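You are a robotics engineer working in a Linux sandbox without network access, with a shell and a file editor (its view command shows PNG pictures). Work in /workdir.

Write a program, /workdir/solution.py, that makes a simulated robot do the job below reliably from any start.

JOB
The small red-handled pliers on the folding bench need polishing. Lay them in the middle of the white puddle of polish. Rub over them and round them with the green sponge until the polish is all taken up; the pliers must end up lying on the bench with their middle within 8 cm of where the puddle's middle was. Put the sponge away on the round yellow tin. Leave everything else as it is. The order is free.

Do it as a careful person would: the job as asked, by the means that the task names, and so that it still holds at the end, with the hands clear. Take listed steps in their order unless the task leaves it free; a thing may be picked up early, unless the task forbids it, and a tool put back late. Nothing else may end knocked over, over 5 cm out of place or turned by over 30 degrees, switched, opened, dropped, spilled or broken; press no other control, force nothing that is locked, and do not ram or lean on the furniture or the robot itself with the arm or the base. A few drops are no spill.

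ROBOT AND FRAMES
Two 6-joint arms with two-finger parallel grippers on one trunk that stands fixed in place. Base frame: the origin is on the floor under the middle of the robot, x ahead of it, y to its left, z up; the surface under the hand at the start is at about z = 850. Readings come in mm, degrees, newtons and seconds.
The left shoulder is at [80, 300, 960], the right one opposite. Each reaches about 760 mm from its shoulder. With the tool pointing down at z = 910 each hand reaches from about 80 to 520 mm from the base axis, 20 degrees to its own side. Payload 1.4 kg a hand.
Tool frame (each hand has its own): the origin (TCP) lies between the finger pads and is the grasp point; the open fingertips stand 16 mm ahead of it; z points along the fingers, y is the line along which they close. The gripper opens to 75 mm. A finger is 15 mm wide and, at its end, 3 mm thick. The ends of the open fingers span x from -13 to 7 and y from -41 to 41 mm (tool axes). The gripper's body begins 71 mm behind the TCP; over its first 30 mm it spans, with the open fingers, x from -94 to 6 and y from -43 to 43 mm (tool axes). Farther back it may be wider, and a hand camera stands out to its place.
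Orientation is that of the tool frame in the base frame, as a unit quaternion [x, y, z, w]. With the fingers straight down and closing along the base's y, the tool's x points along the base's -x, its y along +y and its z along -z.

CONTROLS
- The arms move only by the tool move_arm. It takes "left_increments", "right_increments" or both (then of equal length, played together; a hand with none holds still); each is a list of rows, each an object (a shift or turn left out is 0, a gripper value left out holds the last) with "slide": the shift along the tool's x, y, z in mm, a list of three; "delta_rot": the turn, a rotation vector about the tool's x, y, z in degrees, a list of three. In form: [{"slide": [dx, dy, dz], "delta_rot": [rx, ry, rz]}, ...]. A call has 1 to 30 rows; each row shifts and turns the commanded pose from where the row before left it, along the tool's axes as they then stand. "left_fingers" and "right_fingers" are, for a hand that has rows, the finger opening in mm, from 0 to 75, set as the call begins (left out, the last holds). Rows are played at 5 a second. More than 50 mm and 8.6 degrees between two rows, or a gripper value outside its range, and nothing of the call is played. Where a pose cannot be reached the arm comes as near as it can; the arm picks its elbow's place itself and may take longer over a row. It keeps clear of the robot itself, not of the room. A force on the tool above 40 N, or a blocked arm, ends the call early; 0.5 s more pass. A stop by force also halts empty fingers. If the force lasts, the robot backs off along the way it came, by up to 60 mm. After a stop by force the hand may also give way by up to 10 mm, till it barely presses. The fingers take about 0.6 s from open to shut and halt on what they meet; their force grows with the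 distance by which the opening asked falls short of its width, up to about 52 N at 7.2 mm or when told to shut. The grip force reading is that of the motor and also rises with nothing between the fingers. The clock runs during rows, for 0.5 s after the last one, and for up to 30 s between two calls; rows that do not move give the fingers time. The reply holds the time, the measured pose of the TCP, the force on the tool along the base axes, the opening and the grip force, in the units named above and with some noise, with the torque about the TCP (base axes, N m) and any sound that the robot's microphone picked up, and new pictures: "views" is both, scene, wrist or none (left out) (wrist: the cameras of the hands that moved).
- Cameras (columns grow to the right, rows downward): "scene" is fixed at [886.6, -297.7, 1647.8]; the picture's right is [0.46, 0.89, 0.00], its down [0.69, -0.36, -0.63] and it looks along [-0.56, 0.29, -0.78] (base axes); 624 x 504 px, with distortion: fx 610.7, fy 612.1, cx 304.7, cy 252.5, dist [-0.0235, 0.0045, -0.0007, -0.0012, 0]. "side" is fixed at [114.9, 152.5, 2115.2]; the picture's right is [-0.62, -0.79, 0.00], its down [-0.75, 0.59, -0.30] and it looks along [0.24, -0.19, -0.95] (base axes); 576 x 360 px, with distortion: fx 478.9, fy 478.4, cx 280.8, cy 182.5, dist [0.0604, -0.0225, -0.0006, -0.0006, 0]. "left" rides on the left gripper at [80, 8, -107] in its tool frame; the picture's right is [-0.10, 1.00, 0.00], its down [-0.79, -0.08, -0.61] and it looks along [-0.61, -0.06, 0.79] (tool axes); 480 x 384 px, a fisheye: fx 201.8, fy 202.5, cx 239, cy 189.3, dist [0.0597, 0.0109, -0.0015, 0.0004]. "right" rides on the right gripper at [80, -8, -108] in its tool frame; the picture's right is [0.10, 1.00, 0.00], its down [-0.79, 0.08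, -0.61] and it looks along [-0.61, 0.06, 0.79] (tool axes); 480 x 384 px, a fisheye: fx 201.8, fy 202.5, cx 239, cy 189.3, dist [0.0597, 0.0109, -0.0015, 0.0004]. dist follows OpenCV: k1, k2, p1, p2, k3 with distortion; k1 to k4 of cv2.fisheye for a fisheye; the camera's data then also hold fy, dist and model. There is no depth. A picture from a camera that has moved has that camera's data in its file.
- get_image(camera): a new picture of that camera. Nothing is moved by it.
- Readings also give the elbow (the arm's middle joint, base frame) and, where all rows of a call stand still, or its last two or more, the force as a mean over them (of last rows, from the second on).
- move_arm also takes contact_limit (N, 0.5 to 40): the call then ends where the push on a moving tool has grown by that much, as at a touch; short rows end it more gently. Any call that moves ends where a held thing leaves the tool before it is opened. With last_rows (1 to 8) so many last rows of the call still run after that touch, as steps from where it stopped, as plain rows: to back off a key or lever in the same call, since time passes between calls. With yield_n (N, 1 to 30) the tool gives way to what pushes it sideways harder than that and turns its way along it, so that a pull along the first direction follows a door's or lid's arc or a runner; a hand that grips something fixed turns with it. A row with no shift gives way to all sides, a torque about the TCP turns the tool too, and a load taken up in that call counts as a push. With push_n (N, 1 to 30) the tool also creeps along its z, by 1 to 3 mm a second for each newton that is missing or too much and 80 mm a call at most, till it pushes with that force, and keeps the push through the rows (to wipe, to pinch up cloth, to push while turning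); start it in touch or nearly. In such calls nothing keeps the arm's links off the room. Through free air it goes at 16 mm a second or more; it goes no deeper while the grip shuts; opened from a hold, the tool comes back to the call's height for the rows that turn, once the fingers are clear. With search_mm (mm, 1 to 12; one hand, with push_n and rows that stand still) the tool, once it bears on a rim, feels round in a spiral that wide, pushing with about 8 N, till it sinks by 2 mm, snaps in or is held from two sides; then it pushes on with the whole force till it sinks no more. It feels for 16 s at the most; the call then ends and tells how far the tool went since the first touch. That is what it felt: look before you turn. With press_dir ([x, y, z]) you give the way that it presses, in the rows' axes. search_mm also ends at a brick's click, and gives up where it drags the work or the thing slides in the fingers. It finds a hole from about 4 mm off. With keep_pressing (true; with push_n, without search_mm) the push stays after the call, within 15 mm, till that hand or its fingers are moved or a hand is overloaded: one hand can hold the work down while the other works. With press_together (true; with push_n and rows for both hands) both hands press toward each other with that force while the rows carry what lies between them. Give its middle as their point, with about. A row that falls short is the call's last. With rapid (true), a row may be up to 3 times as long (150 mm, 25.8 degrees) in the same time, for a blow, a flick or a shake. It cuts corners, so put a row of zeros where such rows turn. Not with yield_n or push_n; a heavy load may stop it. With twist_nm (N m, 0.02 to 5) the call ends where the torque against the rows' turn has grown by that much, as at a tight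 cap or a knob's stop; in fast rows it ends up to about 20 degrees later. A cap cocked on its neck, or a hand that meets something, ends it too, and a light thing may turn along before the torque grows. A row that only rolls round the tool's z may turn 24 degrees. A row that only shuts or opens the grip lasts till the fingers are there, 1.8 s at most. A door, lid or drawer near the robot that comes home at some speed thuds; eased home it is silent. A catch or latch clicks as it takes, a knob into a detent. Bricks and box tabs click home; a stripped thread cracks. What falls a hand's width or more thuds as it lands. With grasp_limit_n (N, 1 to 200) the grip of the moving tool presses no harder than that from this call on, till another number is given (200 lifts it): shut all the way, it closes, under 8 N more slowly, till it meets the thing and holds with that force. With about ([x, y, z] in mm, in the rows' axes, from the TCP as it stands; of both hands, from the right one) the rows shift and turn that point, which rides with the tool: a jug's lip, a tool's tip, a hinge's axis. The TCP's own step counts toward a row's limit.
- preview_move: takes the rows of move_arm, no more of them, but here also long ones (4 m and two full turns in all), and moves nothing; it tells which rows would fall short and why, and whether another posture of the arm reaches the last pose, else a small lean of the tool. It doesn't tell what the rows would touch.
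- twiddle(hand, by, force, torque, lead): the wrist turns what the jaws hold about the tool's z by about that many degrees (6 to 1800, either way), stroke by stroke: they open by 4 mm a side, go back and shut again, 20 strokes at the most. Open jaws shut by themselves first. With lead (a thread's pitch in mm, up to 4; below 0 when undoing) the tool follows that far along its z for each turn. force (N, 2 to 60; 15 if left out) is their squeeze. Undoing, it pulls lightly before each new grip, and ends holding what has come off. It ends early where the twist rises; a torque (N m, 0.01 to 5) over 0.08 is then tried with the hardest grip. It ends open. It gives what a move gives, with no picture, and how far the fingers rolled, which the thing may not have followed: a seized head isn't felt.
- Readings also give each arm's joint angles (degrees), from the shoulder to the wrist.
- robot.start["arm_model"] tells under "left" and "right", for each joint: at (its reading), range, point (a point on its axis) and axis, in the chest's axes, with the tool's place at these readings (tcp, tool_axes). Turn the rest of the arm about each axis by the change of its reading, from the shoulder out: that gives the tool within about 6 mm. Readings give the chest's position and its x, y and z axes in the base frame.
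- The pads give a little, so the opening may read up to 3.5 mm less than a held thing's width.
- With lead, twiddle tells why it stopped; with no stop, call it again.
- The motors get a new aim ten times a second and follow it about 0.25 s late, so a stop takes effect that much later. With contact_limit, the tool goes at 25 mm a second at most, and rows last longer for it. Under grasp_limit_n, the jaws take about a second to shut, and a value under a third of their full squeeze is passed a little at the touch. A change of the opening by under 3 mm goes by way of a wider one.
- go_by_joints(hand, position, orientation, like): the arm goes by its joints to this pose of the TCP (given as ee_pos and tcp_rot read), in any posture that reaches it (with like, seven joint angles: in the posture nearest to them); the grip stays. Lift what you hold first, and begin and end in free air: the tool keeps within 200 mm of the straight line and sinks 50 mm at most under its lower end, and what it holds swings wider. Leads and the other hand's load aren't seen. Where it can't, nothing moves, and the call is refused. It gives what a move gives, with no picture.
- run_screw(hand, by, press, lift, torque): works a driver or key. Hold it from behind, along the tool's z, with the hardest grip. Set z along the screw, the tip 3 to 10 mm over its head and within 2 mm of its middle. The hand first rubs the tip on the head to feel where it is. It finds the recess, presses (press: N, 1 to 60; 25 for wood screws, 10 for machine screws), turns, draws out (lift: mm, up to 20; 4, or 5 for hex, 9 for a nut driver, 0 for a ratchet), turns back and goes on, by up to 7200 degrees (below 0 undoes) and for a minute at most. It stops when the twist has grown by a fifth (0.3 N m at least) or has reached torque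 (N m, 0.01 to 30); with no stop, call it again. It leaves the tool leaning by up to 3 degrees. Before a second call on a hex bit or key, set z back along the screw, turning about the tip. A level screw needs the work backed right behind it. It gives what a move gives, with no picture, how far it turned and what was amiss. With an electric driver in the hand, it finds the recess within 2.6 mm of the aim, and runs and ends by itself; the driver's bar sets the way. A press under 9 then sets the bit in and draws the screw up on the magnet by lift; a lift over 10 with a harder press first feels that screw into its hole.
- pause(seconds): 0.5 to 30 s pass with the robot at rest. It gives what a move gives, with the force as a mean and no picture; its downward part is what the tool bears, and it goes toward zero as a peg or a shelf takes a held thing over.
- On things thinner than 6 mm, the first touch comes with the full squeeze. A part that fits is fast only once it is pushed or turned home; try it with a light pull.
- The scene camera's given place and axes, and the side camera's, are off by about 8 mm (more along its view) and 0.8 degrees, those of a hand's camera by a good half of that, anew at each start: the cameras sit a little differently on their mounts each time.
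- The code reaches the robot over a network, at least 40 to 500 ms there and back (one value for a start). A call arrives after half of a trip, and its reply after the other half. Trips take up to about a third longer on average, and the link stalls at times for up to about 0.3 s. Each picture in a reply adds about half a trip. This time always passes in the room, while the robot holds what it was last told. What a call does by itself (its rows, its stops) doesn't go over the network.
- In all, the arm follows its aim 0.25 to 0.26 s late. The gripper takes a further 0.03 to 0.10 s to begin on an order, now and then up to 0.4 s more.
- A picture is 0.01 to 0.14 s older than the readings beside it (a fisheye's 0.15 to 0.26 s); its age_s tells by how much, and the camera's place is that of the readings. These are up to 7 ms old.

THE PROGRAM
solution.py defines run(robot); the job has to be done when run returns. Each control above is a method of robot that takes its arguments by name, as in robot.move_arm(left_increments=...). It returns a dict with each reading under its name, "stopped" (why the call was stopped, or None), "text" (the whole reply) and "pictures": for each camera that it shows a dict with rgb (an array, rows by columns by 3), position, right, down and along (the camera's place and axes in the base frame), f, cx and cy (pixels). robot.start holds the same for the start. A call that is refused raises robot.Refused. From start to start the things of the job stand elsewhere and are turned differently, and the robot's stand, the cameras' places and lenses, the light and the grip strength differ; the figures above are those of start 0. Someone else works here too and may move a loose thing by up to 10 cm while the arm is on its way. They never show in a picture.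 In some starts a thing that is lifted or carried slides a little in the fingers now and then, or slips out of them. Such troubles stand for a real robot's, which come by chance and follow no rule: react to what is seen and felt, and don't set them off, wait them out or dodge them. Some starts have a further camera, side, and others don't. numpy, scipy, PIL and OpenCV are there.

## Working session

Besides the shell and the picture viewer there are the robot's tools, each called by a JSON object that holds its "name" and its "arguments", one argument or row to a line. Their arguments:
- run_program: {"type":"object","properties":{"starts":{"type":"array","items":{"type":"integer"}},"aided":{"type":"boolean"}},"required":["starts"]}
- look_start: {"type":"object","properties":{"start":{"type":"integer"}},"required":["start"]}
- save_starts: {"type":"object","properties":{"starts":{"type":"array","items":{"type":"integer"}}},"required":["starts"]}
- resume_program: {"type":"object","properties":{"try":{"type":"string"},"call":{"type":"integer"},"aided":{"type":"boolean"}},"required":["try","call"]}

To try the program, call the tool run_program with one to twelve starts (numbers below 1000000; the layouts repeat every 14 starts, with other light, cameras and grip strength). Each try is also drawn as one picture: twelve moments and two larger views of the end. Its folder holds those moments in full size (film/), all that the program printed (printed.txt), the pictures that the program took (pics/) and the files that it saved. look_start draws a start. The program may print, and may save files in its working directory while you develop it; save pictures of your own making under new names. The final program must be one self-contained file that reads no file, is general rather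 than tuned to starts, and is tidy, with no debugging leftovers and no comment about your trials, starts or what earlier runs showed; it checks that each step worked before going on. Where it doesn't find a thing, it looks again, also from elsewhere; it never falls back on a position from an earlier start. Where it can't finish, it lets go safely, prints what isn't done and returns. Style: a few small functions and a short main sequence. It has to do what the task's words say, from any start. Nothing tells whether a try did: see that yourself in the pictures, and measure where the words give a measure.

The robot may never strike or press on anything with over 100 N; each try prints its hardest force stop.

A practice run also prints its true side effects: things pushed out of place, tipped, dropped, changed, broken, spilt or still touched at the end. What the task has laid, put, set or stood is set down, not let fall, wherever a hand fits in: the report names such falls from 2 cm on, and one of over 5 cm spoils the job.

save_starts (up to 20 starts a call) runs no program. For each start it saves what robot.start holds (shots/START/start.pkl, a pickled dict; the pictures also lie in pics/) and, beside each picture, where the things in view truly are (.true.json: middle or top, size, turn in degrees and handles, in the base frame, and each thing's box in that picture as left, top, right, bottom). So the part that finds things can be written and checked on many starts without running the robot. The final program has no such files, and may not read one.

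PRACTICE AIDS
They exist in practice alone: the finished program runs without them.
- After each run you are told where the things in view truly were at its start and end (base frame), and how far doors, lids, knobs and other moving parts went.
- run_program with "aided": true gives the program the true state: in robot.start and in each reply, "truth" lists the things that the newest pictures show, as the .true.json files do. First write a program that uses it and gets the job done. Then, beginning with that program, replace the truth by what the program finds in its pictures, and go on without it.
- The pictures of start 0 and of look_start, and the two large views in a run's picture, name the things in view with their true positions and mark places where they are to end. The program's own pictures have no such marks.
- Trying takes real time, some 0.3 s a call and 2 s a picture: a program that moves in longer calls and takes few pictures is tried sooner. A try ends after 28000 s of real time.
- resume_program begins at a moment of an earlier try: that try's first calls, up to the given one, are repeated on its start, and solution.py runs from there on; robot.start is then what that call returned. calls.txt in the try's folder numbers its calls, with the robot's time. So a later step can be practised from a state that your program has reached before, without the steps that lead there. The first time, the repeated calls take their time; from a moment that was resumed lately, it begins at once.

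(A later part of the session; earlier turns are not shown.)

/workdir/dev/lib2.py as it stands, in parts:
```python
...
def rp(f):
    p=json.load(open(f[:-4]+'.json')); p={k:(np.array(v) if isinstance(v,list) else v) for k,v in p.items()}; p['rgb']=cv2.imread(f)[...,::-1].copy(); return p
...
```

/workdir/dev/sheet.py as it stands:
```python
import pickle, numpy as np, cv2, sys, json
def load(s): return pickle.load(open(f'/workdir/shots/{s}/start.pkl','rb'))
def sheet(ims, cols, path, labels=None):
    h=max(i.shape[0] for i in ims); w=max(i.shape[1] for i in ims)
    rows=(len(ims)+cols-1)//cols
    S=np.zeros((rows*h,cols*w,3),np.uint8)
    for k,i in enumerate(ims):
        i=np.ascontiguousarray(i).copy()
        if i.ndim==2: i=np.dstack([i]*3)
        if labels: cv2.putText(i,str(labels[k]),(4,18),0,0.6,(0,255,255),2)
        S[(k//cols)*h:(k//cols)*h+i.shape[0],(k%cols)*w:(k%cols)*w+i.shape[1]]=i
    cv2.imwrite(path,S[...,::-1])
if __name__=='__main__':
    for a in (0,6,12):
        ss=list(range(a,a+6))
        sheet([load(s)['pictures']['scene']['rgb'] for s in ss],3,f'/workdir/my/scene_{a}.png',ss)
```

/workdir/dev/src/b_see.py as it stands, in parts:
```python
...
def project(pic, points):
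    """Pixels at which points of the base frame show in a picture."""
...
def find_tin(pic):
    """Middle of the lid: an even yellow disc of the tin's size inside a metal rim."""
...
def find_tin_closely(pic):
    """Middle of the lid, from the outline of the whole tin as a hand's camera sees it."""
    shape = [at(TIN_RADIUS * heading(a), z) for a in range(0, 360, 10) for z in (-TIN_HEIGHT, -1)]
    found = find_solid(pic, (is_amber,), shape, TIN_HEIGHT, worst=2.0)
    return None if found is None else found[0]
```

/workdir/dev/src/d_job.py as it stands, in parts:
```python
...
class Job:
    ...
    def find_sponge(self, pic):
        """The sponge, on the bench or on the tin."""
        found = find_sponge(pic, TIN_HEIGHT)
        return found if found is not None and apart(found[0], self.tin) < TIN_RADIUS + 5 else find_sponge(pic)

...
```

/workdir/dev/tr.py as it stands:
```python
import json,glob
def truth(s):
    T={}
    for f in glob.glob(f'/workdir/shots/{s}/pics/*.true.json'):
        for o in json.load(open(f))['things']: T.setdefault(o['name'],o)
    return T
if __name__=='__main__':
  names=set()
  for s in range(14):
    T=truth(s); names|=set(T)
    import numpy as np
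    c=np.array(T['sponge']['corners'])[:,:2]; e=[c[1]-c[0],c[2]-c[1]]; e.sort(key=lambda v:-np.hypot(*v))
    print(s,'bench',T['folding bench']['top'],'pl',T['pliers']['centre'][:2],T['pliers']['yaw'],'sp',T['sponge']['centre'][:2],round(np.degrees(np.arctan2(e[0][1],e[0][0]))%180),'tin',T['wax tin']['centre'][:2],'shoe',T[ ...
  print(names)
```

View /workdir/my/a.png

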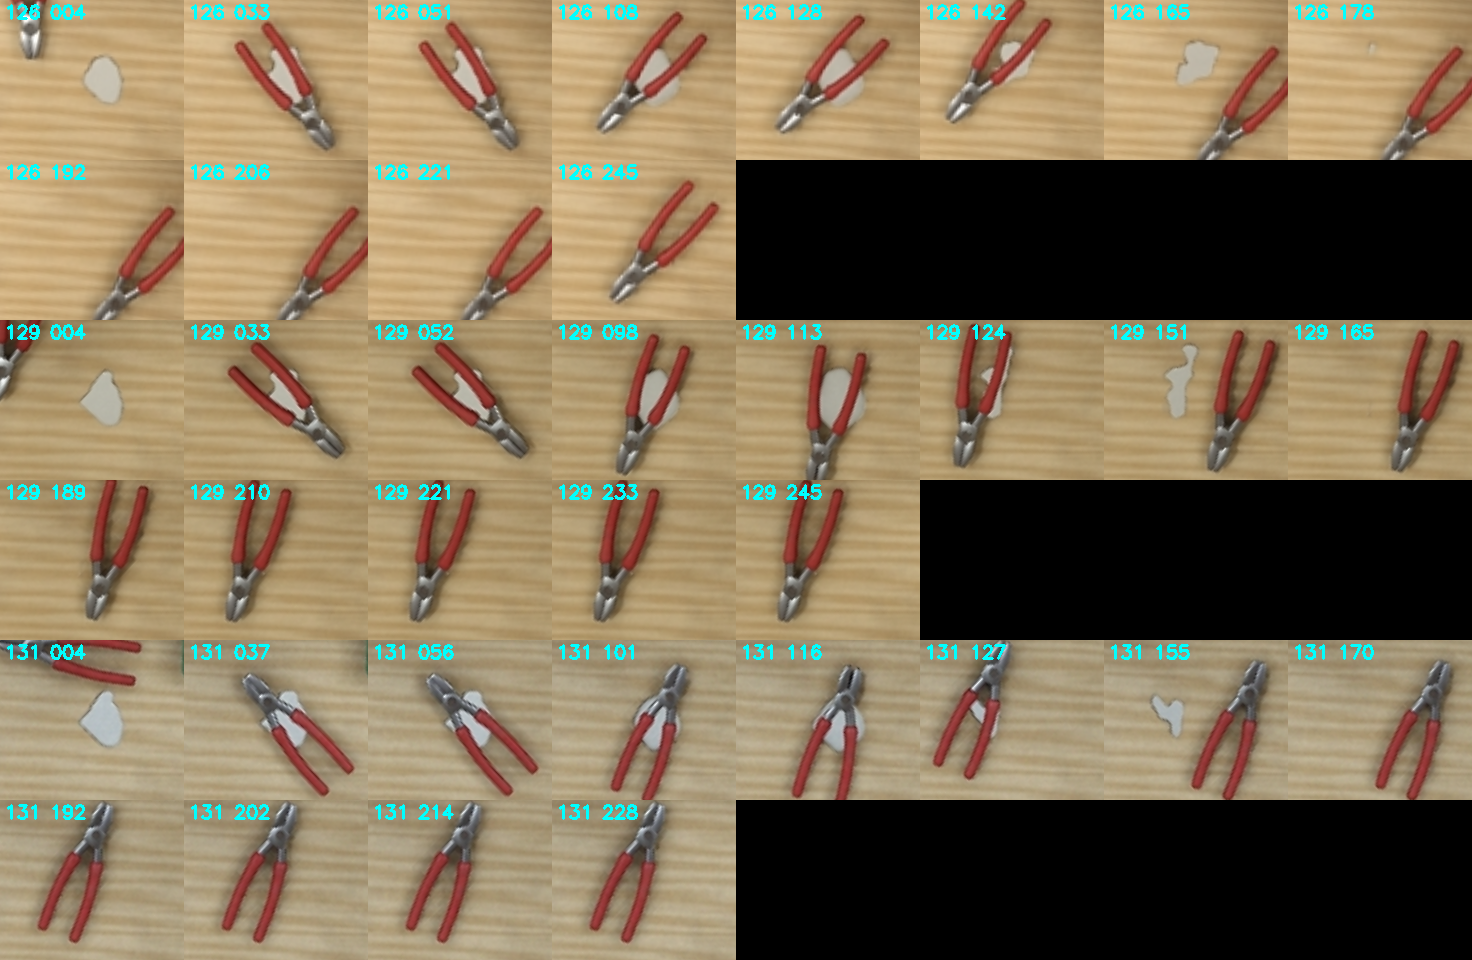

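{"name": "run_program", "arguments": {
  "starts": [136,137,138,139,140,141,142,143,144,145,146,147]
}}

```text
start 136: the program ran to its end; ended at 349 s after 187 calls; force stops 0; side effects: none; picture: runs/038_start136/film.png
truly, at the start (base frame, mm): pliers middle [403.0, -222.0, 858.0], turned -166.0 degrees; folding bench top [688.0, -300.0, 850.0], turned -90.0 degrees; sponge middle [409.0, 110.0, 866.0]; wax tin middle [682.0, 118.0, 859.0], turned -103.0 degrees; shoe middle [508.0, 381.0, 887.0], turned -90.0 degrees; shoe middle [508.0, 499.0, 887.0], turned -90.0 degrees; shoe dryer dial middle [738.0, 255.0, 914.0], turned to 0.0 degrees (shut 0.0, open 90.0); ironing pad middle [578.0, -700.0, 854.0], turned -90.0 degrees; tea towel middle [578.0, -703.0, 859.0], its own corners [[429.0, -506.0, 859.0], [429.0, -868.0, 862.0], [709.0, -887.0, 860.0], [708.0, -526.0, 865.0]], 100% lying open
truly, at the end (base frame, mm): pliers middle [536.0, -11.0, 858.0], turned 160.0 degrees; folding bench top [688.0, -300.0, 850.0], turned -90.0 degrees; sponge middle [684.0, 119.0, 884.0]; wax tin middle [682.0, 118.0, 859.0], turned -103.0 degrees; shoe middle [508.0, 381.0, 887.0], turned -90.0 degrees; shoe middle [508.0, 499.0, 887.0], turned -90.0 degrees
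truly, parts that move: shoe dryer dial turns from 0 (shut) to 90 (open) degrees: 0 at the start, 0 to 0 on the way, 0 at the end; shoe dryer lid turns from 0 (shut) to 100 (open) degrees: -0 at the start, -0 to -0 on the way, -0 at the end

start 137: the program ran to its end; ended at 380 s after 173 calls; force stops 0; side effects: none; picture: runs/038_start137/film.png
truly, at the start (base frame, mm): pliers middle [585.0, -230.0, 858.0], turned 91.0 degrees; folding bench top [688.0, -250.0, 850.0], turned -90.0 degrees; sponge middle [462.0, 255.0, 866.0]; wax tin middle [636.0, 168.0, 859.0], turned 155.0 degrees; shoe middle [508.0, 431.0, 887.0], turned -90.0 degrees; shoe middle [508.0, 549.0, 887.0], turned -90.0 degrees; shoe dryer dial middle [738.0, 305.0, 914.0], turned to 0.0 degrees (shut 0.0, open 90.0); ironing pad middle [578.0, -650.0, 854.0], turned -90.0 degrees; tea towel middle [578.0, -653.0, 859.0], its own corners [[429.0, -456.0, 859.0], [429.0, -818.0, 862.0], [709.0, -837.0, 860.0], [708.0, -476.0, 865.0]], 100% lying open
truly, at the end (base frame, mm): pliers middle [528.0, 32.0, 858.0], turned -7.0 degrees; folding bench top [688.0, -250.0, 850.0], turned -90.0 degrees; sponge middle [649.0, 165.0, 884.0]; wax tin middle [636.0, 168.0, 859.0], turned 155.0 degrees; shoe middle [508.0, 431.0, 887.0], turned -90.0 degrees; shoe middle [508.0, 549.0, 887.0], turned -90.0 degrees
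truly, parts that move: shoe dryer dial turns from 0 (shut) to 90 (open) degrees: 0 at the start, 0 to 0 on the way, 0 at the end; shoe dryer lid turns from 0 (shut) to 100 (open) degrees: -0 at the start, -0 to -0 on the way, -0 at the end

start 138: the program ran to its end; ended at 358 s after 163 calls; force stops 0; side effects: none; picture: runs/038_start138/film.png
truly, at the start (base frame, mm): pliers middle [409.0, -93.0, 858.0], turned -79.0 degrees; folding bench top [688.0, -250.0, 850.0], turned -90.0 degrees; sponge middle [396.0, 189.0, 866.0]; wax tin middle [638.0, 195.0, 859.0], turned -8.0 degrees; shoe middle [508.0, 431.0, 887.0], turned -90.0 degrees; shoe middle [508.0, 549.0, 887.0], turned -90.0 degrees; shoe dryer dial middle [738.0, 305.0, 914.0], turned to 0.0 degrees (shut 0.0, open 90.0); ironing pad middle [578.0, -650.0, 854.0], turned -90.0 degrees; tea towel middle [578.0, -653.0, 859.0], its own corners [[429.0, -456.0, 859.0], [429.0, -818.0, 862.0], [709.0, -837.0, 860.0], [708.0, -476.0, 865.0]], 100% lying open
truly, at the end (base frame, mm): pliers middle [524.0, 33.0, 858.0], turned 172.0 degrees; folding bench top [688.0, -250.0, 850.0], turned -90.0 degrees; sponge middle [642.0, 191.0, 884.0]; wax tin middle [639.0, 195.0, 859.0], turned -8.0 degrees; shoe middle [508.0, 431.0, 887.0], turned -90.0 degrees; shoe middle [508.0, 549.0, 887.0], turned -90.0 degrees
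truly, parts that move: shoe dryer dial turns from 0 (shut) to 90 (open) degrees: 0 at the start, 0 to 0 on the way, 0 at the end; shoe dryer lid turns from 0 (shut) to 100 (open) degrees: -0 at the start, -0 to -0 on the way, -0 at the end

start 139: the program ran to its end; ended at 314 s after 155 calls; force stops 0; side effects: none; picture: runs/038_start139/film.png
truly, at the start (base frame, mm): pliers middle [532.0, -227.0, 858.0], turned 36.0 degrees; folding bench top [688.0, -300.0, 850.0], turned -90.0 degrees; sponge middle [424.0, 138.0, 866.0]; wax tin middle [688.0, 138.0, 859.0], turned -31.0 degrees; shoe middle [508.0, 381.0, 887.0], turned -90.0 degrees; shoe middle [508.0, 499.0, 887.0], turned -90.0 degrees; shoe dryer dial middle [738.0, 255.0, 914.0], turned to 0.0 degrees (shut 0.0, open 90.0); ironing pad middle [578.0, -700.0, 854.0], turned -90.0 degrees; tea towel middle [578.0, -703.0, 859.0], its own corners [[429.0, -506.0, 859.0], [429.0, -868.0, 862.0], [709.0, -887.0, 860.0], [708.0, -526.0, 865.0]], 100% lying open
truly, at the end (base frame, mm): pliers middle [531.0, -27.0, 858.0], turned -15.0 degrees; folding bench top [688.0, -300.0, 850.0], turned -90.0 degrees; sponge middle [695.0, 135.0, 884.0]; wax tin middle [688.0, 138.0, 859.0], turned -31.0 degrees; shoe middle [508.0, 381.0, 887.0], turned -90.0 degrees; shoe middle [508.0, 499.0, 887.0], turned -90.0 degrees
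truly, parts that move: shoe dryer dial turns from 0 (shut) to 90 (open) degrees: 0 at the start, 0 to 0 on the way, 0 at the end; shoe dryer lid turns from 0 (shut) to 100 (open) degrees: -0 at the start, -0 to -0 on the way, -0 at the end

start 140: the program ran to its end; ended at 524 s after 221 calls; force stops 0; side effects: none; picture: runs/038_start140/film.png
truly, at the start (base frame, mm): pliers middle [454.0, -261.0, 858.0], turned 3.0 degrees; folding bench top [738.0, -400.0, 850.0], turned -90.0 degrees; sponge middle [462.0, 93.0, 866.0]; wax tin middle [687.0, 18.0, 859.0], turned 64.0 degrees; shoe middle [558.0, 281.0, 887.0], turned -90.0 degrees; shoe middle [558.0, 399.0, 887.0], turned -90.0 degrees; shoe dryer dial middle [788.0, 155.0, 914.0], turned to 0.0 degrees (shut 0.0, open 90.0)
truly, at the end (base frame, mm): pliers middle [570.0, -163.0, 858.0], turned -41.0 degrees; folding bench top [738.0, -400.0, 850.0], turned -90.0 degrees; sponge middle [683.0, 26.0, 884.0]; wax tin middle [687.0, 18.0, 859.0], turned 64.0 degrees; shoe middle [558.0, 281.0, 887.0], turned -90.0 degrees; shoe middle [558.0, 399.0, 887.0], turned -90.0 degrees
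truly, parts that move: shoe dryer dial turns from 0 (shut) to 90 (open) degrees: 0 at the start, 0 to 0 on the way, 0 at the end; shoe dryer lid turns from 0 (shut) to 100 (open) degrees: -0 at the start, -0 to -0 on the way, -0 at the end
Trouble: the right hand does not find the pliers.

start 141: the program ran to its end; ended at 390 s after 179 calls; force stops 0; side effects: none; picture: runs/038_start141/film.png
truly, at the start (base frame, mm): pliers middle [404.0, -184.0, 858.0], turned -166.0 degrees; folding bench top [688.0, -250.0, 850.0], turned -90.0 degrees; sponge middle [474.0, 156.0, 866.0]; wax tin middle [594.0, 300.0, 859.0], turned 160.0 degrees; shoe middle [508.0, 431.0, 887.0], turned -90.0 degrees; shoe middle [508.0, 549.0, 887.0], turned -90.0 degrees; shoe dryer dial middle [738.0, 305.0, 914.0], turned to 0.0 degrees (shut 0.0, open 90.0); ironing pad middle [578.0, -650.0, 854.0], turned -90.0 degrees; tea towel middle [578.0, -653.0, 859.0], its own corners [[429.0, -456.0, 859.0], [429.0, -818.0, 862.0], [709.0, -837.0, 860.0], [708.0, -476.0, 865.0]], 100% lying open
truly, at the end (base frame, mm): pliers middle [526.0, 31.0, 858.0], turned 173.0 degrees; folding bench top [688.0, -250.0, 850.0], turned -90.0 degrees; sponge middle [606.0, 298.0, 884.0]; wax tin middle [594.0, 300.0, 859.0], turned 160.0 degrees; shoe middle [508.0, 431.0, 887.0], turned -90.0 degrees; shoe middle [508.0, 549.0, 887.0], turned -90.0 degrees
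truly, parts that move: shoe dryer dial turns from 0 (shut) to 90 (open) degrees: 0 at the start, 0 to 0 on the way, 0 at the end; shoe dryer lid turns from 0 (shut) to 100 (open) degrees: -0 at the start, -0 to -0 on the way, -0 at the end
Trouble: someone has moved the pliers.
Trouble: the right hand does not find the pliers.
Trouble: the right hand does not find the pliers.

start 142: the program ran to its end; ended at 357 s after 171 calls; force stops 0; side effects: none; picture: runs/038_start142/film.png
truly, at the start (base frame, mm): pliers middle [525.0, -188.0, 858.0], turned 39.0 degrees; folding bench top [688.0, -250.0, 850.0], turned -90.0 degrees; sponge middle [381.0, 97.0, 866.0]; wax tin middle [613.0, 244.0, 859.0], turned -37.0 degrees; shoe middle [508.0, 431.0, 887.0], turned -90.0 degrees; shoe middle [508.0, 549.0, 887.0], turned -90.0 degrees; shoe dryer dial middle [738.0, 305.0, 914.0], turned to 0.0 degrees (shut 0.0, open 90.0); ironing pad middle [578.0, -650.0, 854.0], turned -90.0 degrees; tea towel middle [578.0, -653.0, 859.0], its own corners [[429.0, -456.0, 859.0], [429.0, -818.0, 862.0], [709.0, -837.0, 860.0], [708.0, -476.0, 865.0]], 100% lying open
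truly, at the end (base frame, mm): pliers middle [530.0, 9.0, 858.0], turned -7.0 degrees; folding bench top [688.0, -250.0, 850.0], turned -90.0 degrees; sponge middle [619.0, 242.0, 884.0]; wax tin middle [613.0, 244.0, 859.0], turned -37.0 degrees; shoe middle [508.0, 431.0, 887.0], turned -90.0 degrees; shoe middle [508.0, 549.0, 887.0], turned -90.0 degrees
truly, parts that move: shoe dryer dial turns from 0 (shut) to 90 (open) degrees: 0 at the start, 0 to 0 on the way, 0 at the end; shoe dryer lid turns from 0 (shut) to 100 (open) degrees: -0 at the start, -0 to -0 on the way, -0 at the end
Trouble: the right hand does not find the pliers.

start 143: the program ran to its end; ended at 395 s after 199 calls; force stops 0; side effects: none; picture: runs/038_start143/film.png
truly, at the start (base frame, mm): pliers middle [428.0, -176.0, 858.0], turned -18.0 degrees; folding bench top [688.0, -300.0, 850.0], turned -90.0 degrees; sponge middle [433.0, 175.0, 866.0]; wax tin middle [613.0, 130.0, 859.0], turned 59.0 degrees; shoe middle [508.0, 381.0, 887.0], turned -90.0 degrees; shoe middle [508.0, 499.0, 887.0], turned -90.0 degrees; shoe dryer dial middle [738.0, 255.0, 914.0], turned to 0.0 degrees (shut 0.0, open 90.0); ironing pad middle [578.0, -700.0, 854.0], turned -90.0 degrees; tea towel middle [578.0, -703.0, 859.0], its own corners [[429.0, -506.0, 859.0], [429.0, -868.0, 862.0], [709.0, -887.0, 860.0], [708.0, -526.0, 865.0]], 100% lying open
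truly, at the end (base frame, mm): pliers middle [525.0, -38.0, 858.0], turned -18.0 degrees; folding bench top [688.0, -300.0, 850.0], turned -90.0 degrees; sponge middle [613.0, 127.0, 884.0]; wax tin middle [613.0, 130.0, 859.0], turned 59.0 degrees; shoe middle [508.0, 381.0, 887.0], turned -90.0 degrees; shoe middle [508.0, 499.0, 887.0], turned -90.0 degrees
truly, parts that move: shoe dryer dial turns from 0 (shut) to 90 (open) degrees: 0 at the start, 0 to 0 on the way, 0 at the end; shoe dryer lid turns from 0 (shut) to 100 (open) degrees: -0 at the start, -0 to -0 on the way, -0 at the end
Trouble: the pliers slipped out of the right hand.
Trouble: the pliers slipped out of the right hand.

start 144: the program ran to its end; ended at 335 s after 161 calls; force stops 0; side effects: none; picture: runs/038_start144/film.png
truly, at the start (base frame, mm): pliers middle [504.0, -169.0, 858.0], turned -20.0 degrees; folding bench top [688.0, -300.0, 850.0], turned -90.0 degrees; sponge middle [389.0, 161.0, 866.0]; wax tin middle [569.0, 119.0, 859.0], turned 100.0 degrees; shoe middle [508.0, 381.0, 887.0], turned -90.0 degrees; shoe middle [508.0, 499.0, 887.0], turned -90.0 degrees; shoe dryer dial middle [738.0, 255.0, 914.0], turned to 0.0 degrees (shut 0.0, open 90.0); ironing pad middle [578.0, -700.0, 854.0], turned -90.0 degrees; tea towel middle [578.0, -703.0, 859.0], its own corners [[429.0, -506.0, 859.0], [429.0, -868.0, 862.0], [709.0, -887.0, 860.0], [708.0, -526.0, 865.0]], 100% lying open
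truly, at the end (base frame, mm): pliers middle [532.0, -26.0, 858.0], turned -17.0 degrees; folding bench top [688.0, -300.0, 850.0], turned -90.0 degrees; sponge middle [569.0, 117.0, 884.0]; wax tin middle [569.0, 119.0, 859.0], turned 100.0 degrees; shoe middle [508.0, 381.0, 887.0], turned -90.0 degrees; shoe middle [508.0, 499.0, 887.0], turned -90.0 degrees
truly, parts that move: shoe dryer dial turns from 0 (shut) to 90 (open) degrees: 0 at the start, 0 to 0 on the way, 0 at the end

start 145: the program ran to its end; ended at 672 s after 353 calls; force stops 0; side effects: none; picture: runs/038_start145/film.png
truly, at the start (base frame, mm): pliers middle [425.0, -103.0, 858.0], turned -100.0 degrees; folding bench top [688.0, -300.0, 850.0], turned -90.0 degrees; sponge middle [431.0, 83.0, 866.0]; wax tin middle [515.0, 200.0, 859.0], turned 6.0 degrees; shoe middle [508.0, 381.0, 887.0], turned -90.0 degrees; shoe middle [508.0, 499.0, 887.0], turned -90.0 degrees; shoe dryer dial middle [738.0, 255.0, 914.0], turned to 0.0 degrees (shut 0.0, open 90.0); ironing pad middle [578.0, -700.0, 854.0], turned -90.0 degrees; tea towel middle [578.0, -703.0, 859.0], its own corners [[429.0, -506.0, 859.0], [429.0, -868.0, 862.0], [709.0, -887.0, 860.0], [708.0, -526.0, 865.0]], 100% lying open
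truly, at the end (base frame, mm): pliers middle [522.0, -39.0, 858.0], turned -22.0 degrees; folding bench top [688.0, -300.0, 850.0], turned -90.0 degrees; sponge middle [450.0, 177.0, 883.0]; wax tin middle [512.0, 210.0, 859.0], turned 12.0 degrees; shoe middle [508.0, 381.0, 887.0], turned -90.0 degrees; shoe middle [508.0, 499.0, 887.0], turned -90.0 degrees
truly, parts that move: shoe dryer dial turns from 0 (shut) to 90 (open) degrees: 0 at the start, 0 to 0 on the way, 0 at the end; shoe dryer lid turns from 0 (shut) to 100 (open) degrees: -0 at the start, -0 to -0 on the way, -0 at the end
Trouble: the right hand does not find the pliers.
Trouble: the sponge does not lie on the middle of the tin.
Trouble: the sponge slipped out of the left hand.
Trouble: the sponge cannot be seen.
Trouble: the sponge cannot be seen.
Trouble: the sponge cannot be seen.
Trouble: the sponge cannot be seen.
Trouble: the sponge cannot be seen.
Trouble: the sponge cannot be seen.
Trouble: the sponge cannot be seen.
Trouble: the sponge cannot be seen.
Not done: putting the sponge on the tin.

start 146: the program ran to its end; ended at 309 s after 159 calls; force stops 0; side effects: none; picture: runs/038_start146/film.png
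truly, at the start (base frame, mm): pliers middle [446.0, -265.0, 858.0], turned -167.0 degrees; folding bench top [688.0, -250.0, 850.0], turned -90.0 degrees; sponge middle [395.0, 20.0, 866.0]; wax tin middle [545.0, 241.0, 859.0], turned 117.0 degrees; shoe middle [508.0, 431.0, 887.0], turned -90.0 degrees; shoe middle [508.0, 549.0, 887.0], turned -90.0 degrees; shoe dryer dial middle [738.0, 305.0, 914.0], turned to 0.0 degrees (shut 0.0, open 90.0); ironing pad middle [578.0, -650.0, 854.0], turned -90.0 degrees; tea towel middle [578.0, -653.0, 859.0], its own corners [[429.0, -456.0, 859.0], [429.0, -818.0, 862.0], [709.0, -837.0, 860.0], [708.0, -476.0, 865.0]], 100% lying open
truly, at the end (base frame, mm): pliers middle [527.0, 48.0, 858.0], turned 174.0 degrees; folding bench top [688.0, -250.0, 850.0], turned -90.0 degrees; sponge middle [552.0, 243.0, 884.0]; wax tin middle [545.0, 241.0, 859.0], turned 117.0 degrees; shoe middle [508.0, 431.0, 887.0], turned -90.0 degrees; shoe middle [508.0, 549.0, 887.0], turned -90.0 degrees
truly, parts that move: shoe dryer dial turns from 0 (shut) to 90 (open) degrees: 0 at the start, 0 to 0 on the way, 0 at the end; shoe dryer lid turns from 0 (shut) to 100 (open) degrees: -0 at the start, -0 to -0 on the way, -0 at the end

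start 147: the program ran to its end; ended at 312 s after 157 calls; force stops 0; side effects: none; picture: runs/038_start147/film.png
truly, at the start (base frame, mm): pliers middle [433.0, -94.0, 858.0], turned 2.0 degrees; folding bench top [688.0, -250.0, 850.0], turned -90.0 degrees; sponge middle [483.0, 139.0, 866.0]; wax tin middle [684.0, 131.0, 859.0], turned 46.0 degrees; shoe middle [508.0, 431.0, 887.0], turned -90.0 degrees; shoe middle [508.0, 549.0, 887.0], turned -90.0 degrees; shoe dryer dial middle [738.0, 305.0, 914.0], turned to 0.0 degrees (shut 0.0, open 90.0); ironing pad middle [578.0, -650.0, 854.0], turned -90.0 degrees; tea towel middle [578.0, -653.0, 859.0], its own corners [[429.0, -456.0, 859.0], [429.0, -818.0, 862.0], [709.0, -837.0, 860.0], [708.0, -476.0, 865.0]], 100% lying open
truly, at the end (base frame, mm): pliers middle [527.0, 19.0, 858.0], turned -4.0 degrees; folding bench top [688.0, -250.0, 850.0], turned -90.0 degrees; sponge middle [680.0, 131.0, 884.0]; wax tin middle [684.0, 131.0, 859.0], turned 46.0 degrees; shoe middle [508.0, 431.0, 887.0], turned -90.0 degrees; shoe middle [508.0, 549.0, 887.0], turned -90.0 degrees
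truly, parts that move: shoe dryer dial turns from 0 (shut) to 90 (open) degrees: 0 at the start, 0 to 0 on the way, 0 at the end; shoe dryer lid turns from 0 (shut) to 100 (open) degrees: -0 at the start, -0 to -0 on the way, -0 at the end
```

View /workdir/runs/038_start145/film.png

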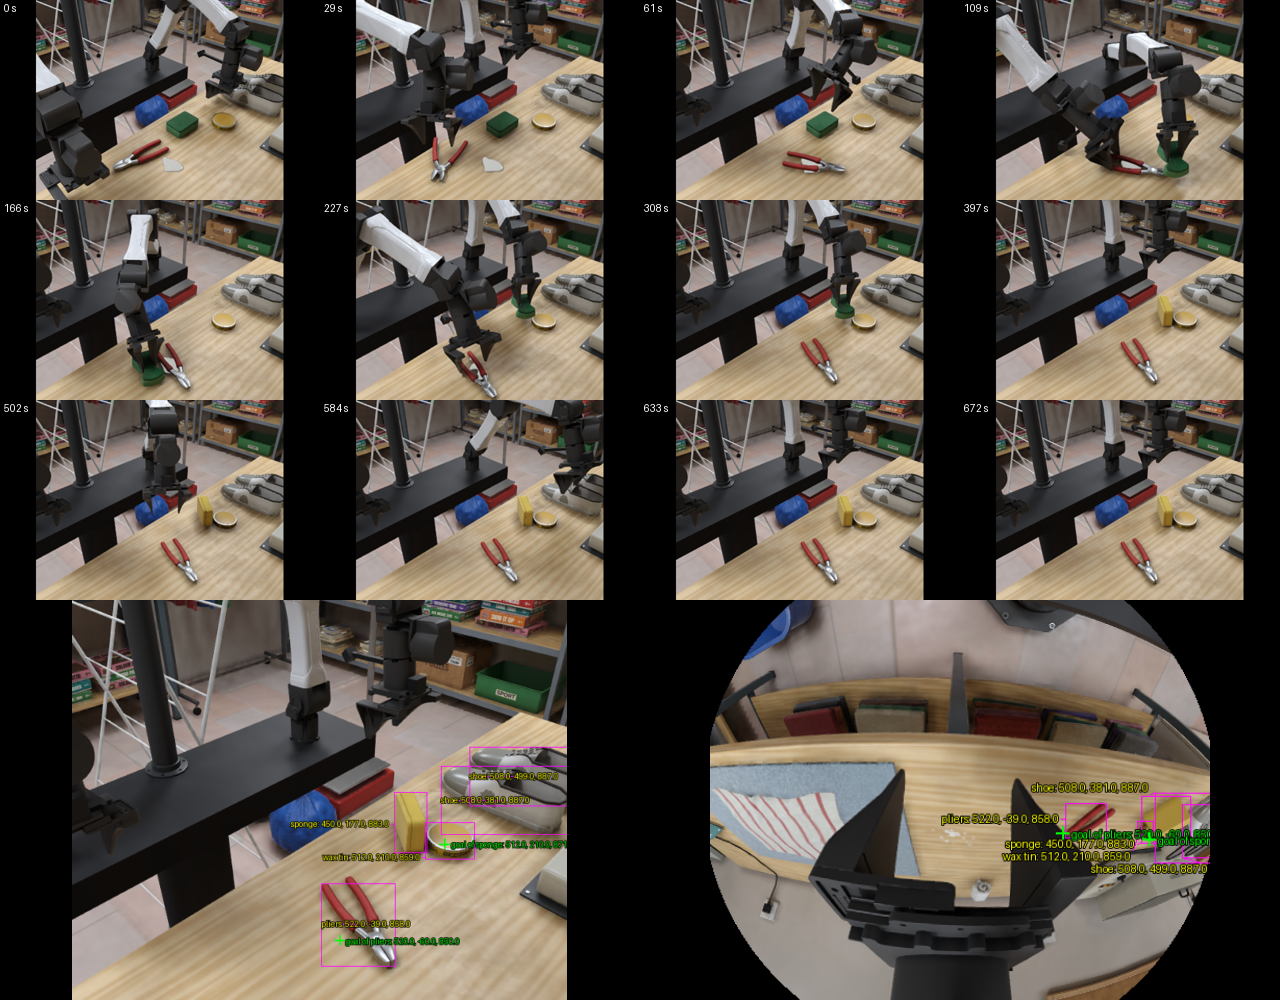

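```bash
cd /workdir/runs/038_start145; ls pics | grep png | tr '\n' ' '; sed -n 140,215p calls.txt | cut -c1-220; cat /workdir/dev/lib2.py; ls /workdir/dev; cat /workdir/dev/mk.sh
```

```text
000_left.png 000_right.png 000_scene.png 000_side.png 004_side.png 005_scene.png 006_side.png 007_side.png 008_side.png 009_side.png 010_side.png 014_right.png 016_right.png 019_right.png 022_side.png 025_right.png 028_right.png 045_side.png 046_side.png 050_left.png 052_left.png 054_left.png 063_side.png 067_right.png 069_right.png 109_side.png 124_side.png 135_left.png 138_side.png 139_side.png 140_scene.png 141_side.png 144_right.png 146_right.png 162_side.png 171_left.png 173_side.png 174_side.png 175_scene.png 183_left.png 185_side.png 186_side.png 187_scene.png 189_left.png 190_side.png 191_scene.png 197_left.png 199_side.png 200_scene.png 201_side.png 202_side.png 205_left.png 208_left.png 212_left.png 214_left.png 228_side.png 229_scene.png 231_right.png 233_right.png 235_right.png 237_right.png 241_left.png 243_left.png 245_left.png 247_left.png 249_scene.png 250_side.png 252_right.png 254_right.png 256_right.png 258_right.png 262_left.png 264_left.png 266_left.png 268_left.png 270_scene.png 271_side.png 273_right.png 275_right.png 277_right.png 279_right.png 283_left.png 285_left.png 287_left.png 289_left.png 291_side.png 292_scene.png 294_right.png 296_right.png 298_right.png 300_right.png 303_left.png 306_left.png 308_left.png 310_left.png 312_side.png 313_scene.png 315_right.png 317_right.png 319_right.png 321_right.png 324_left.png 326_left.png 329_left.png 331_left.png 333_side.png 334_scene.png 336_right.png 338_right.png 340_right.png 342_right.png 345_left.png 347_left.png 350_left.png 352_left.png 354_scene.png 355_side.png 357_right.png 359_right.png 361_right.png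 363_right.png 366_left.png 368_left.png 370_left.png 373_left.png 375_scene.png 376_side.png 378_right.png 380_right.png 382_right.png 384_right.png 387_left.png 389_left.png 391_left.png 394_left.png 396_scene.png 140 278.4 s get_image
141 278.8 s get_image
142 278.9 s get_image
143 282.5 s move_arm
144 284.2 s move_arm
145 285.8 s move_arm
146 292.4 s move_arm
147 298.2 s move_arm
148 301.5 s move_arm
149 302.3 s move_arm
150 307.3 s move_arm
151 307.4 s get_image
152 307.9 s get_image
153 307.9 s get_image
154 310.0 s move_arm
155 310.8 s move_arm
156 310.9 s get_image
157 311.3 s get_image
158 313.4 s move_arm
159 314.5 s move_arm
160 315.9 s move_arm
161 317.9 s move_arm
162 319.9 s move_arm
163 320.6 s move_arm
164 323.5 s move_arm
165 323.5 s get_image
166 323.9 s get_image
167 324.4 s get_image
168 324.5 s get_image
169 327.4 s move_arm
170 328.4 s move_arm
171 329.1 s move_arm
172 330.4 s move_arm
173 331.4 s move_arm
174 332.1 s move_arm
175 333.7 s move_arm
176 334.6 s move_arm
177 335.6 s move_arm
178 336.4 s move_arm
179 337.8 s move_arm
180 338.6 s move_arm
181 339.7 s move_arm
182 340.7 s move_arm
183 341.6 s move_arm
184 342.6 s move_arm
185 343.6 s move_arm
186 344.7 s move_arm
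187 345.9 s move_arm
188 348.4 s move_arm
189 351.2 s move_arm
190 353.0 s move_arm
191 354.6 s move_arm
192 357.3 s move_arm
193 357.4 s get_image
194 357.6 s get_image
195 360.6 s move_arm
196 361.4 s move_arm
197 363.7 s move_arm
198 364.5 s move_arm
199 367.8 s move_arm
200 368.5 s move_arm
201 372.2 s move_arm
202 373.0 s move_arm
203 378.6 s move_arm
204 380.8 s move_arm
205 381.5 s move_arm
206 383.8 s move_arm
207 384.5 s move_arm
208 387.9 s move_arm
209 388.6 s move_arm
210 391.7 s move_arm
211 392.4 s move_arm
212 397.2 s move_arm
213 397.3 s get_image
214 397.8 s get_image
215 400.2 s move_arm
import glob,json,os,sys,time,pickle
for f in sorted(glob.glob('/workdir/dev/src/*.py')): exec(compile(open(f).read(),f,'exec'))
from sheet import load, sheet
from tr import truth
from base import ortho
np.set_printoptions(suppress=True,precision=1,linewidth=200)
def rp(f):
    p=json.load(open(f[:-4]+'.json')); p={k:(np.array(v) if isinstance(v,list) else v) for k,v in p.items()}; p['rgb']=cv2.imread(f)[...,::-1].copy(); return p
def spy(fn,*a):
    loc={}
    def prof(frame,ev,arg):
        if ev=='return' and frame.f_code is fn.__code__: loc.update(frame.f_locals)
    sys.setprofile(prof)
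    try: r=fn(*a)
    finally: sys.setprofile(None)
    return r,loc
def rundir(n,s='*'): return sorted(glob.glob(f'/workdir/runs/{int(n):03d}_start{s}'))[-1]
def runpics(n,s='*'):
    P=pickle.load(open(rundir(n,s)+'/pics.pkl','rb'))
    return {t:dict(p,rgb=cv2.imdecode(p['rgb'],1)) for t,p in P.items()}
base.py
drawp.py
ed.py
ends.py
ends2.py
exp1.py
exp2.py
exp3.py
exp4.py
fake.py
lg.sh
lib.py
lib2.py
logger.py
mk.sh
ov.py
pics.py
rounds.py
seq37.py
sheet.py
src
src_v1
src_v2
src_v3
src_v4
src_v5
t_err.py
t_fp.py
t_fp2.py
t_geo.py
t_h.py
t_lvl.py
t_mv.py
t_one.py
t_pl.py
t_plan.py
t_pol.py
t_pol2.py
t_pol3.py
t_pud.py
t_reach.py
t_reach2.py
t_see.py
t_sp.py
t_sp2.py
t_td.py
t_wait.py
t_wp.py
t_wr.py
tr.py
v.py
v2.py
vis.py
x_120.py
x_askew.py
x_drop.py
x_noside.py
x_over.py
x_probe.py
#!/bin/bash
cd /workdir/dev; if [ "$1" = final ]; then cat src/*.py > ../solution.py; else cat src/*.py logger.py $1 > ../solution.py; fi; python3 -m py_compile ../solution.py
```

```bash
cd /workdir/dev; cat sheet.py; cat > t_145.py <<'EOF'
from lib2 import *
d='/workdir/runs/038_start145/pics/'
ims=[];lab=[]
for n in '189_left 197_left 205_left 208_left 212_left 214_left'.split():
    p=rp(d+n+'.png'); ims.append(p['rgb']); lab.append(n)
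    print(n, p['position'], find_sponge(p,18), find_tin_closely(p))
for n in '187_scene 190_side 191_scene 199_side 200_scene 228_side'.split():
    p=rp(d+n+'.png'); u,v=project(p,np.array([510,195,870.])).astype(int)
    im=p['rgb'][max(v-64,0):v+64,max(0,u-80):u+80]
    ims.append(cv2.resize(im,(480,384),interpolation=cv2.INTER_CUBIC)); lab.append(n)
    s=find_sponge(p,18); s0=find_sponge(p)
    print(n,'tin',find_tin(p),'sponge', s and s[:2], s0 and s0[:2])
sheet(ims,3,'/workdir/my/a.png',lab)
EOF
python3 t_145.py
```

```text
import pickle, numpy as np, cv2, sys, json
def load(s): return pickle.load(open(f'/workdir/shots/{s}/start.pkl','rb'))
def sheet(ims, cols, path, labels=None):
    h=max(i.shape[0] for i in ims); w=max(i.shape[1] for i in ims)
    rows=(len(ims)+cols-1)//cols
    S=np.zeros((rows*h,cols*w,3),np.uint8)
    for k,i in enumerate(ims):
        i=np.ascontiguousarray(i).copy()
        if i.ndim==2: i=np.dstack([i]*3)
        if labels: cv2.putText(i,str(labels[k]),(4,18),0,0.6,(0,255,255),2)
        S[(k//cols)*h:(k//cols)*h+i.shape[0],(k%cols)*w:(k%cols)*w+i.shape[1]]=i
    cv2.imwrite(path,S[...,::-1])
if __name__=='__main__':
    for a in (0,6,12):
        ss=list(range(a,a+6))
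        sheet([load(s)['pictures']['scene']['rgb'] for s in ss],3,f'/workdir/my/scene_{a}.png',ss)
189_left [363.6 141.8 947.9] None [527.7 193.1 874.3]
197_left [404.2 229.3 982.4] (array([537.5, 190.8, 890.6]), np.float64(165.19346274902563), array([[ 1.,  0., -0.],
       [ 0.,  1.,  0.],
       [ 0., -0.,  1.]])) None
205_left [393.4 221.3 981.6] (array([540.2, 187.6, 889.9]), np.float64(-15.121551801454231), array([[ 1.,  0., -0.],
       [ 0.,  1.,  0.],
       [ 0., -0.,  1.]])) None
208_left [402.9 230.6 944. ] (array([535.4, 199.2, 876.6]), np.float64(-1.4382202440355492), array([[ 0.9,  0. ,  0.3],
       [-0. ,  1. , -0.1],
       [-0.3,  0.1,  0.9]])) None
212_left [395.7 212.2 925.1] (array([538.3, 186. , 887.4]), np.float64(-15.677895211478523), array([[ 1. ,  0. ,  0.1],
       [-0. ,  1. , -0.1],
       [-0.1,  0.1,  1. ]])) None
214_left [396.1 185.5 941.2] (array([539.8, 194.2, 877.2]), np.float64(0.10987215975220682), array([[ 1. , -0. ,  0.3],
       [ 0. ,  1. ,  0. ],
       [-0.3, -0. ,  1. ]])) None
187_scene tin [505.5 230.  868. ] sponge (array([416. , 220.6, 884. ]), np.float64(139.39275879811265)) (array([401.6, 242.4, 866.1]), np.float64(140.6287869592555))
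190_side tin None sponge None None
191_scene tin [505.3 231.3 868. ] sponge (array([467. , 151.9, 883.9]), np.float64(162.34388590788808)) (array([454.6, 171.1, 866.1]), np.float64(164.69079674702826))
199_side tin None sponge (array([523.8, 184.7, 884.1]), np.float64(-13.579870066716138)) (array([528.1, 188.8, 866.1]), np.float64(166.35604456481377))
200_scene tin None sponge (array([519.2, 222.9, 883.9]), np.float64(166.14390852858594)) (array([507.1, 245.8, 866.1]), np.float64(169.61093543139484))
228_side tin [507. 203. 868.] sponge None None
```

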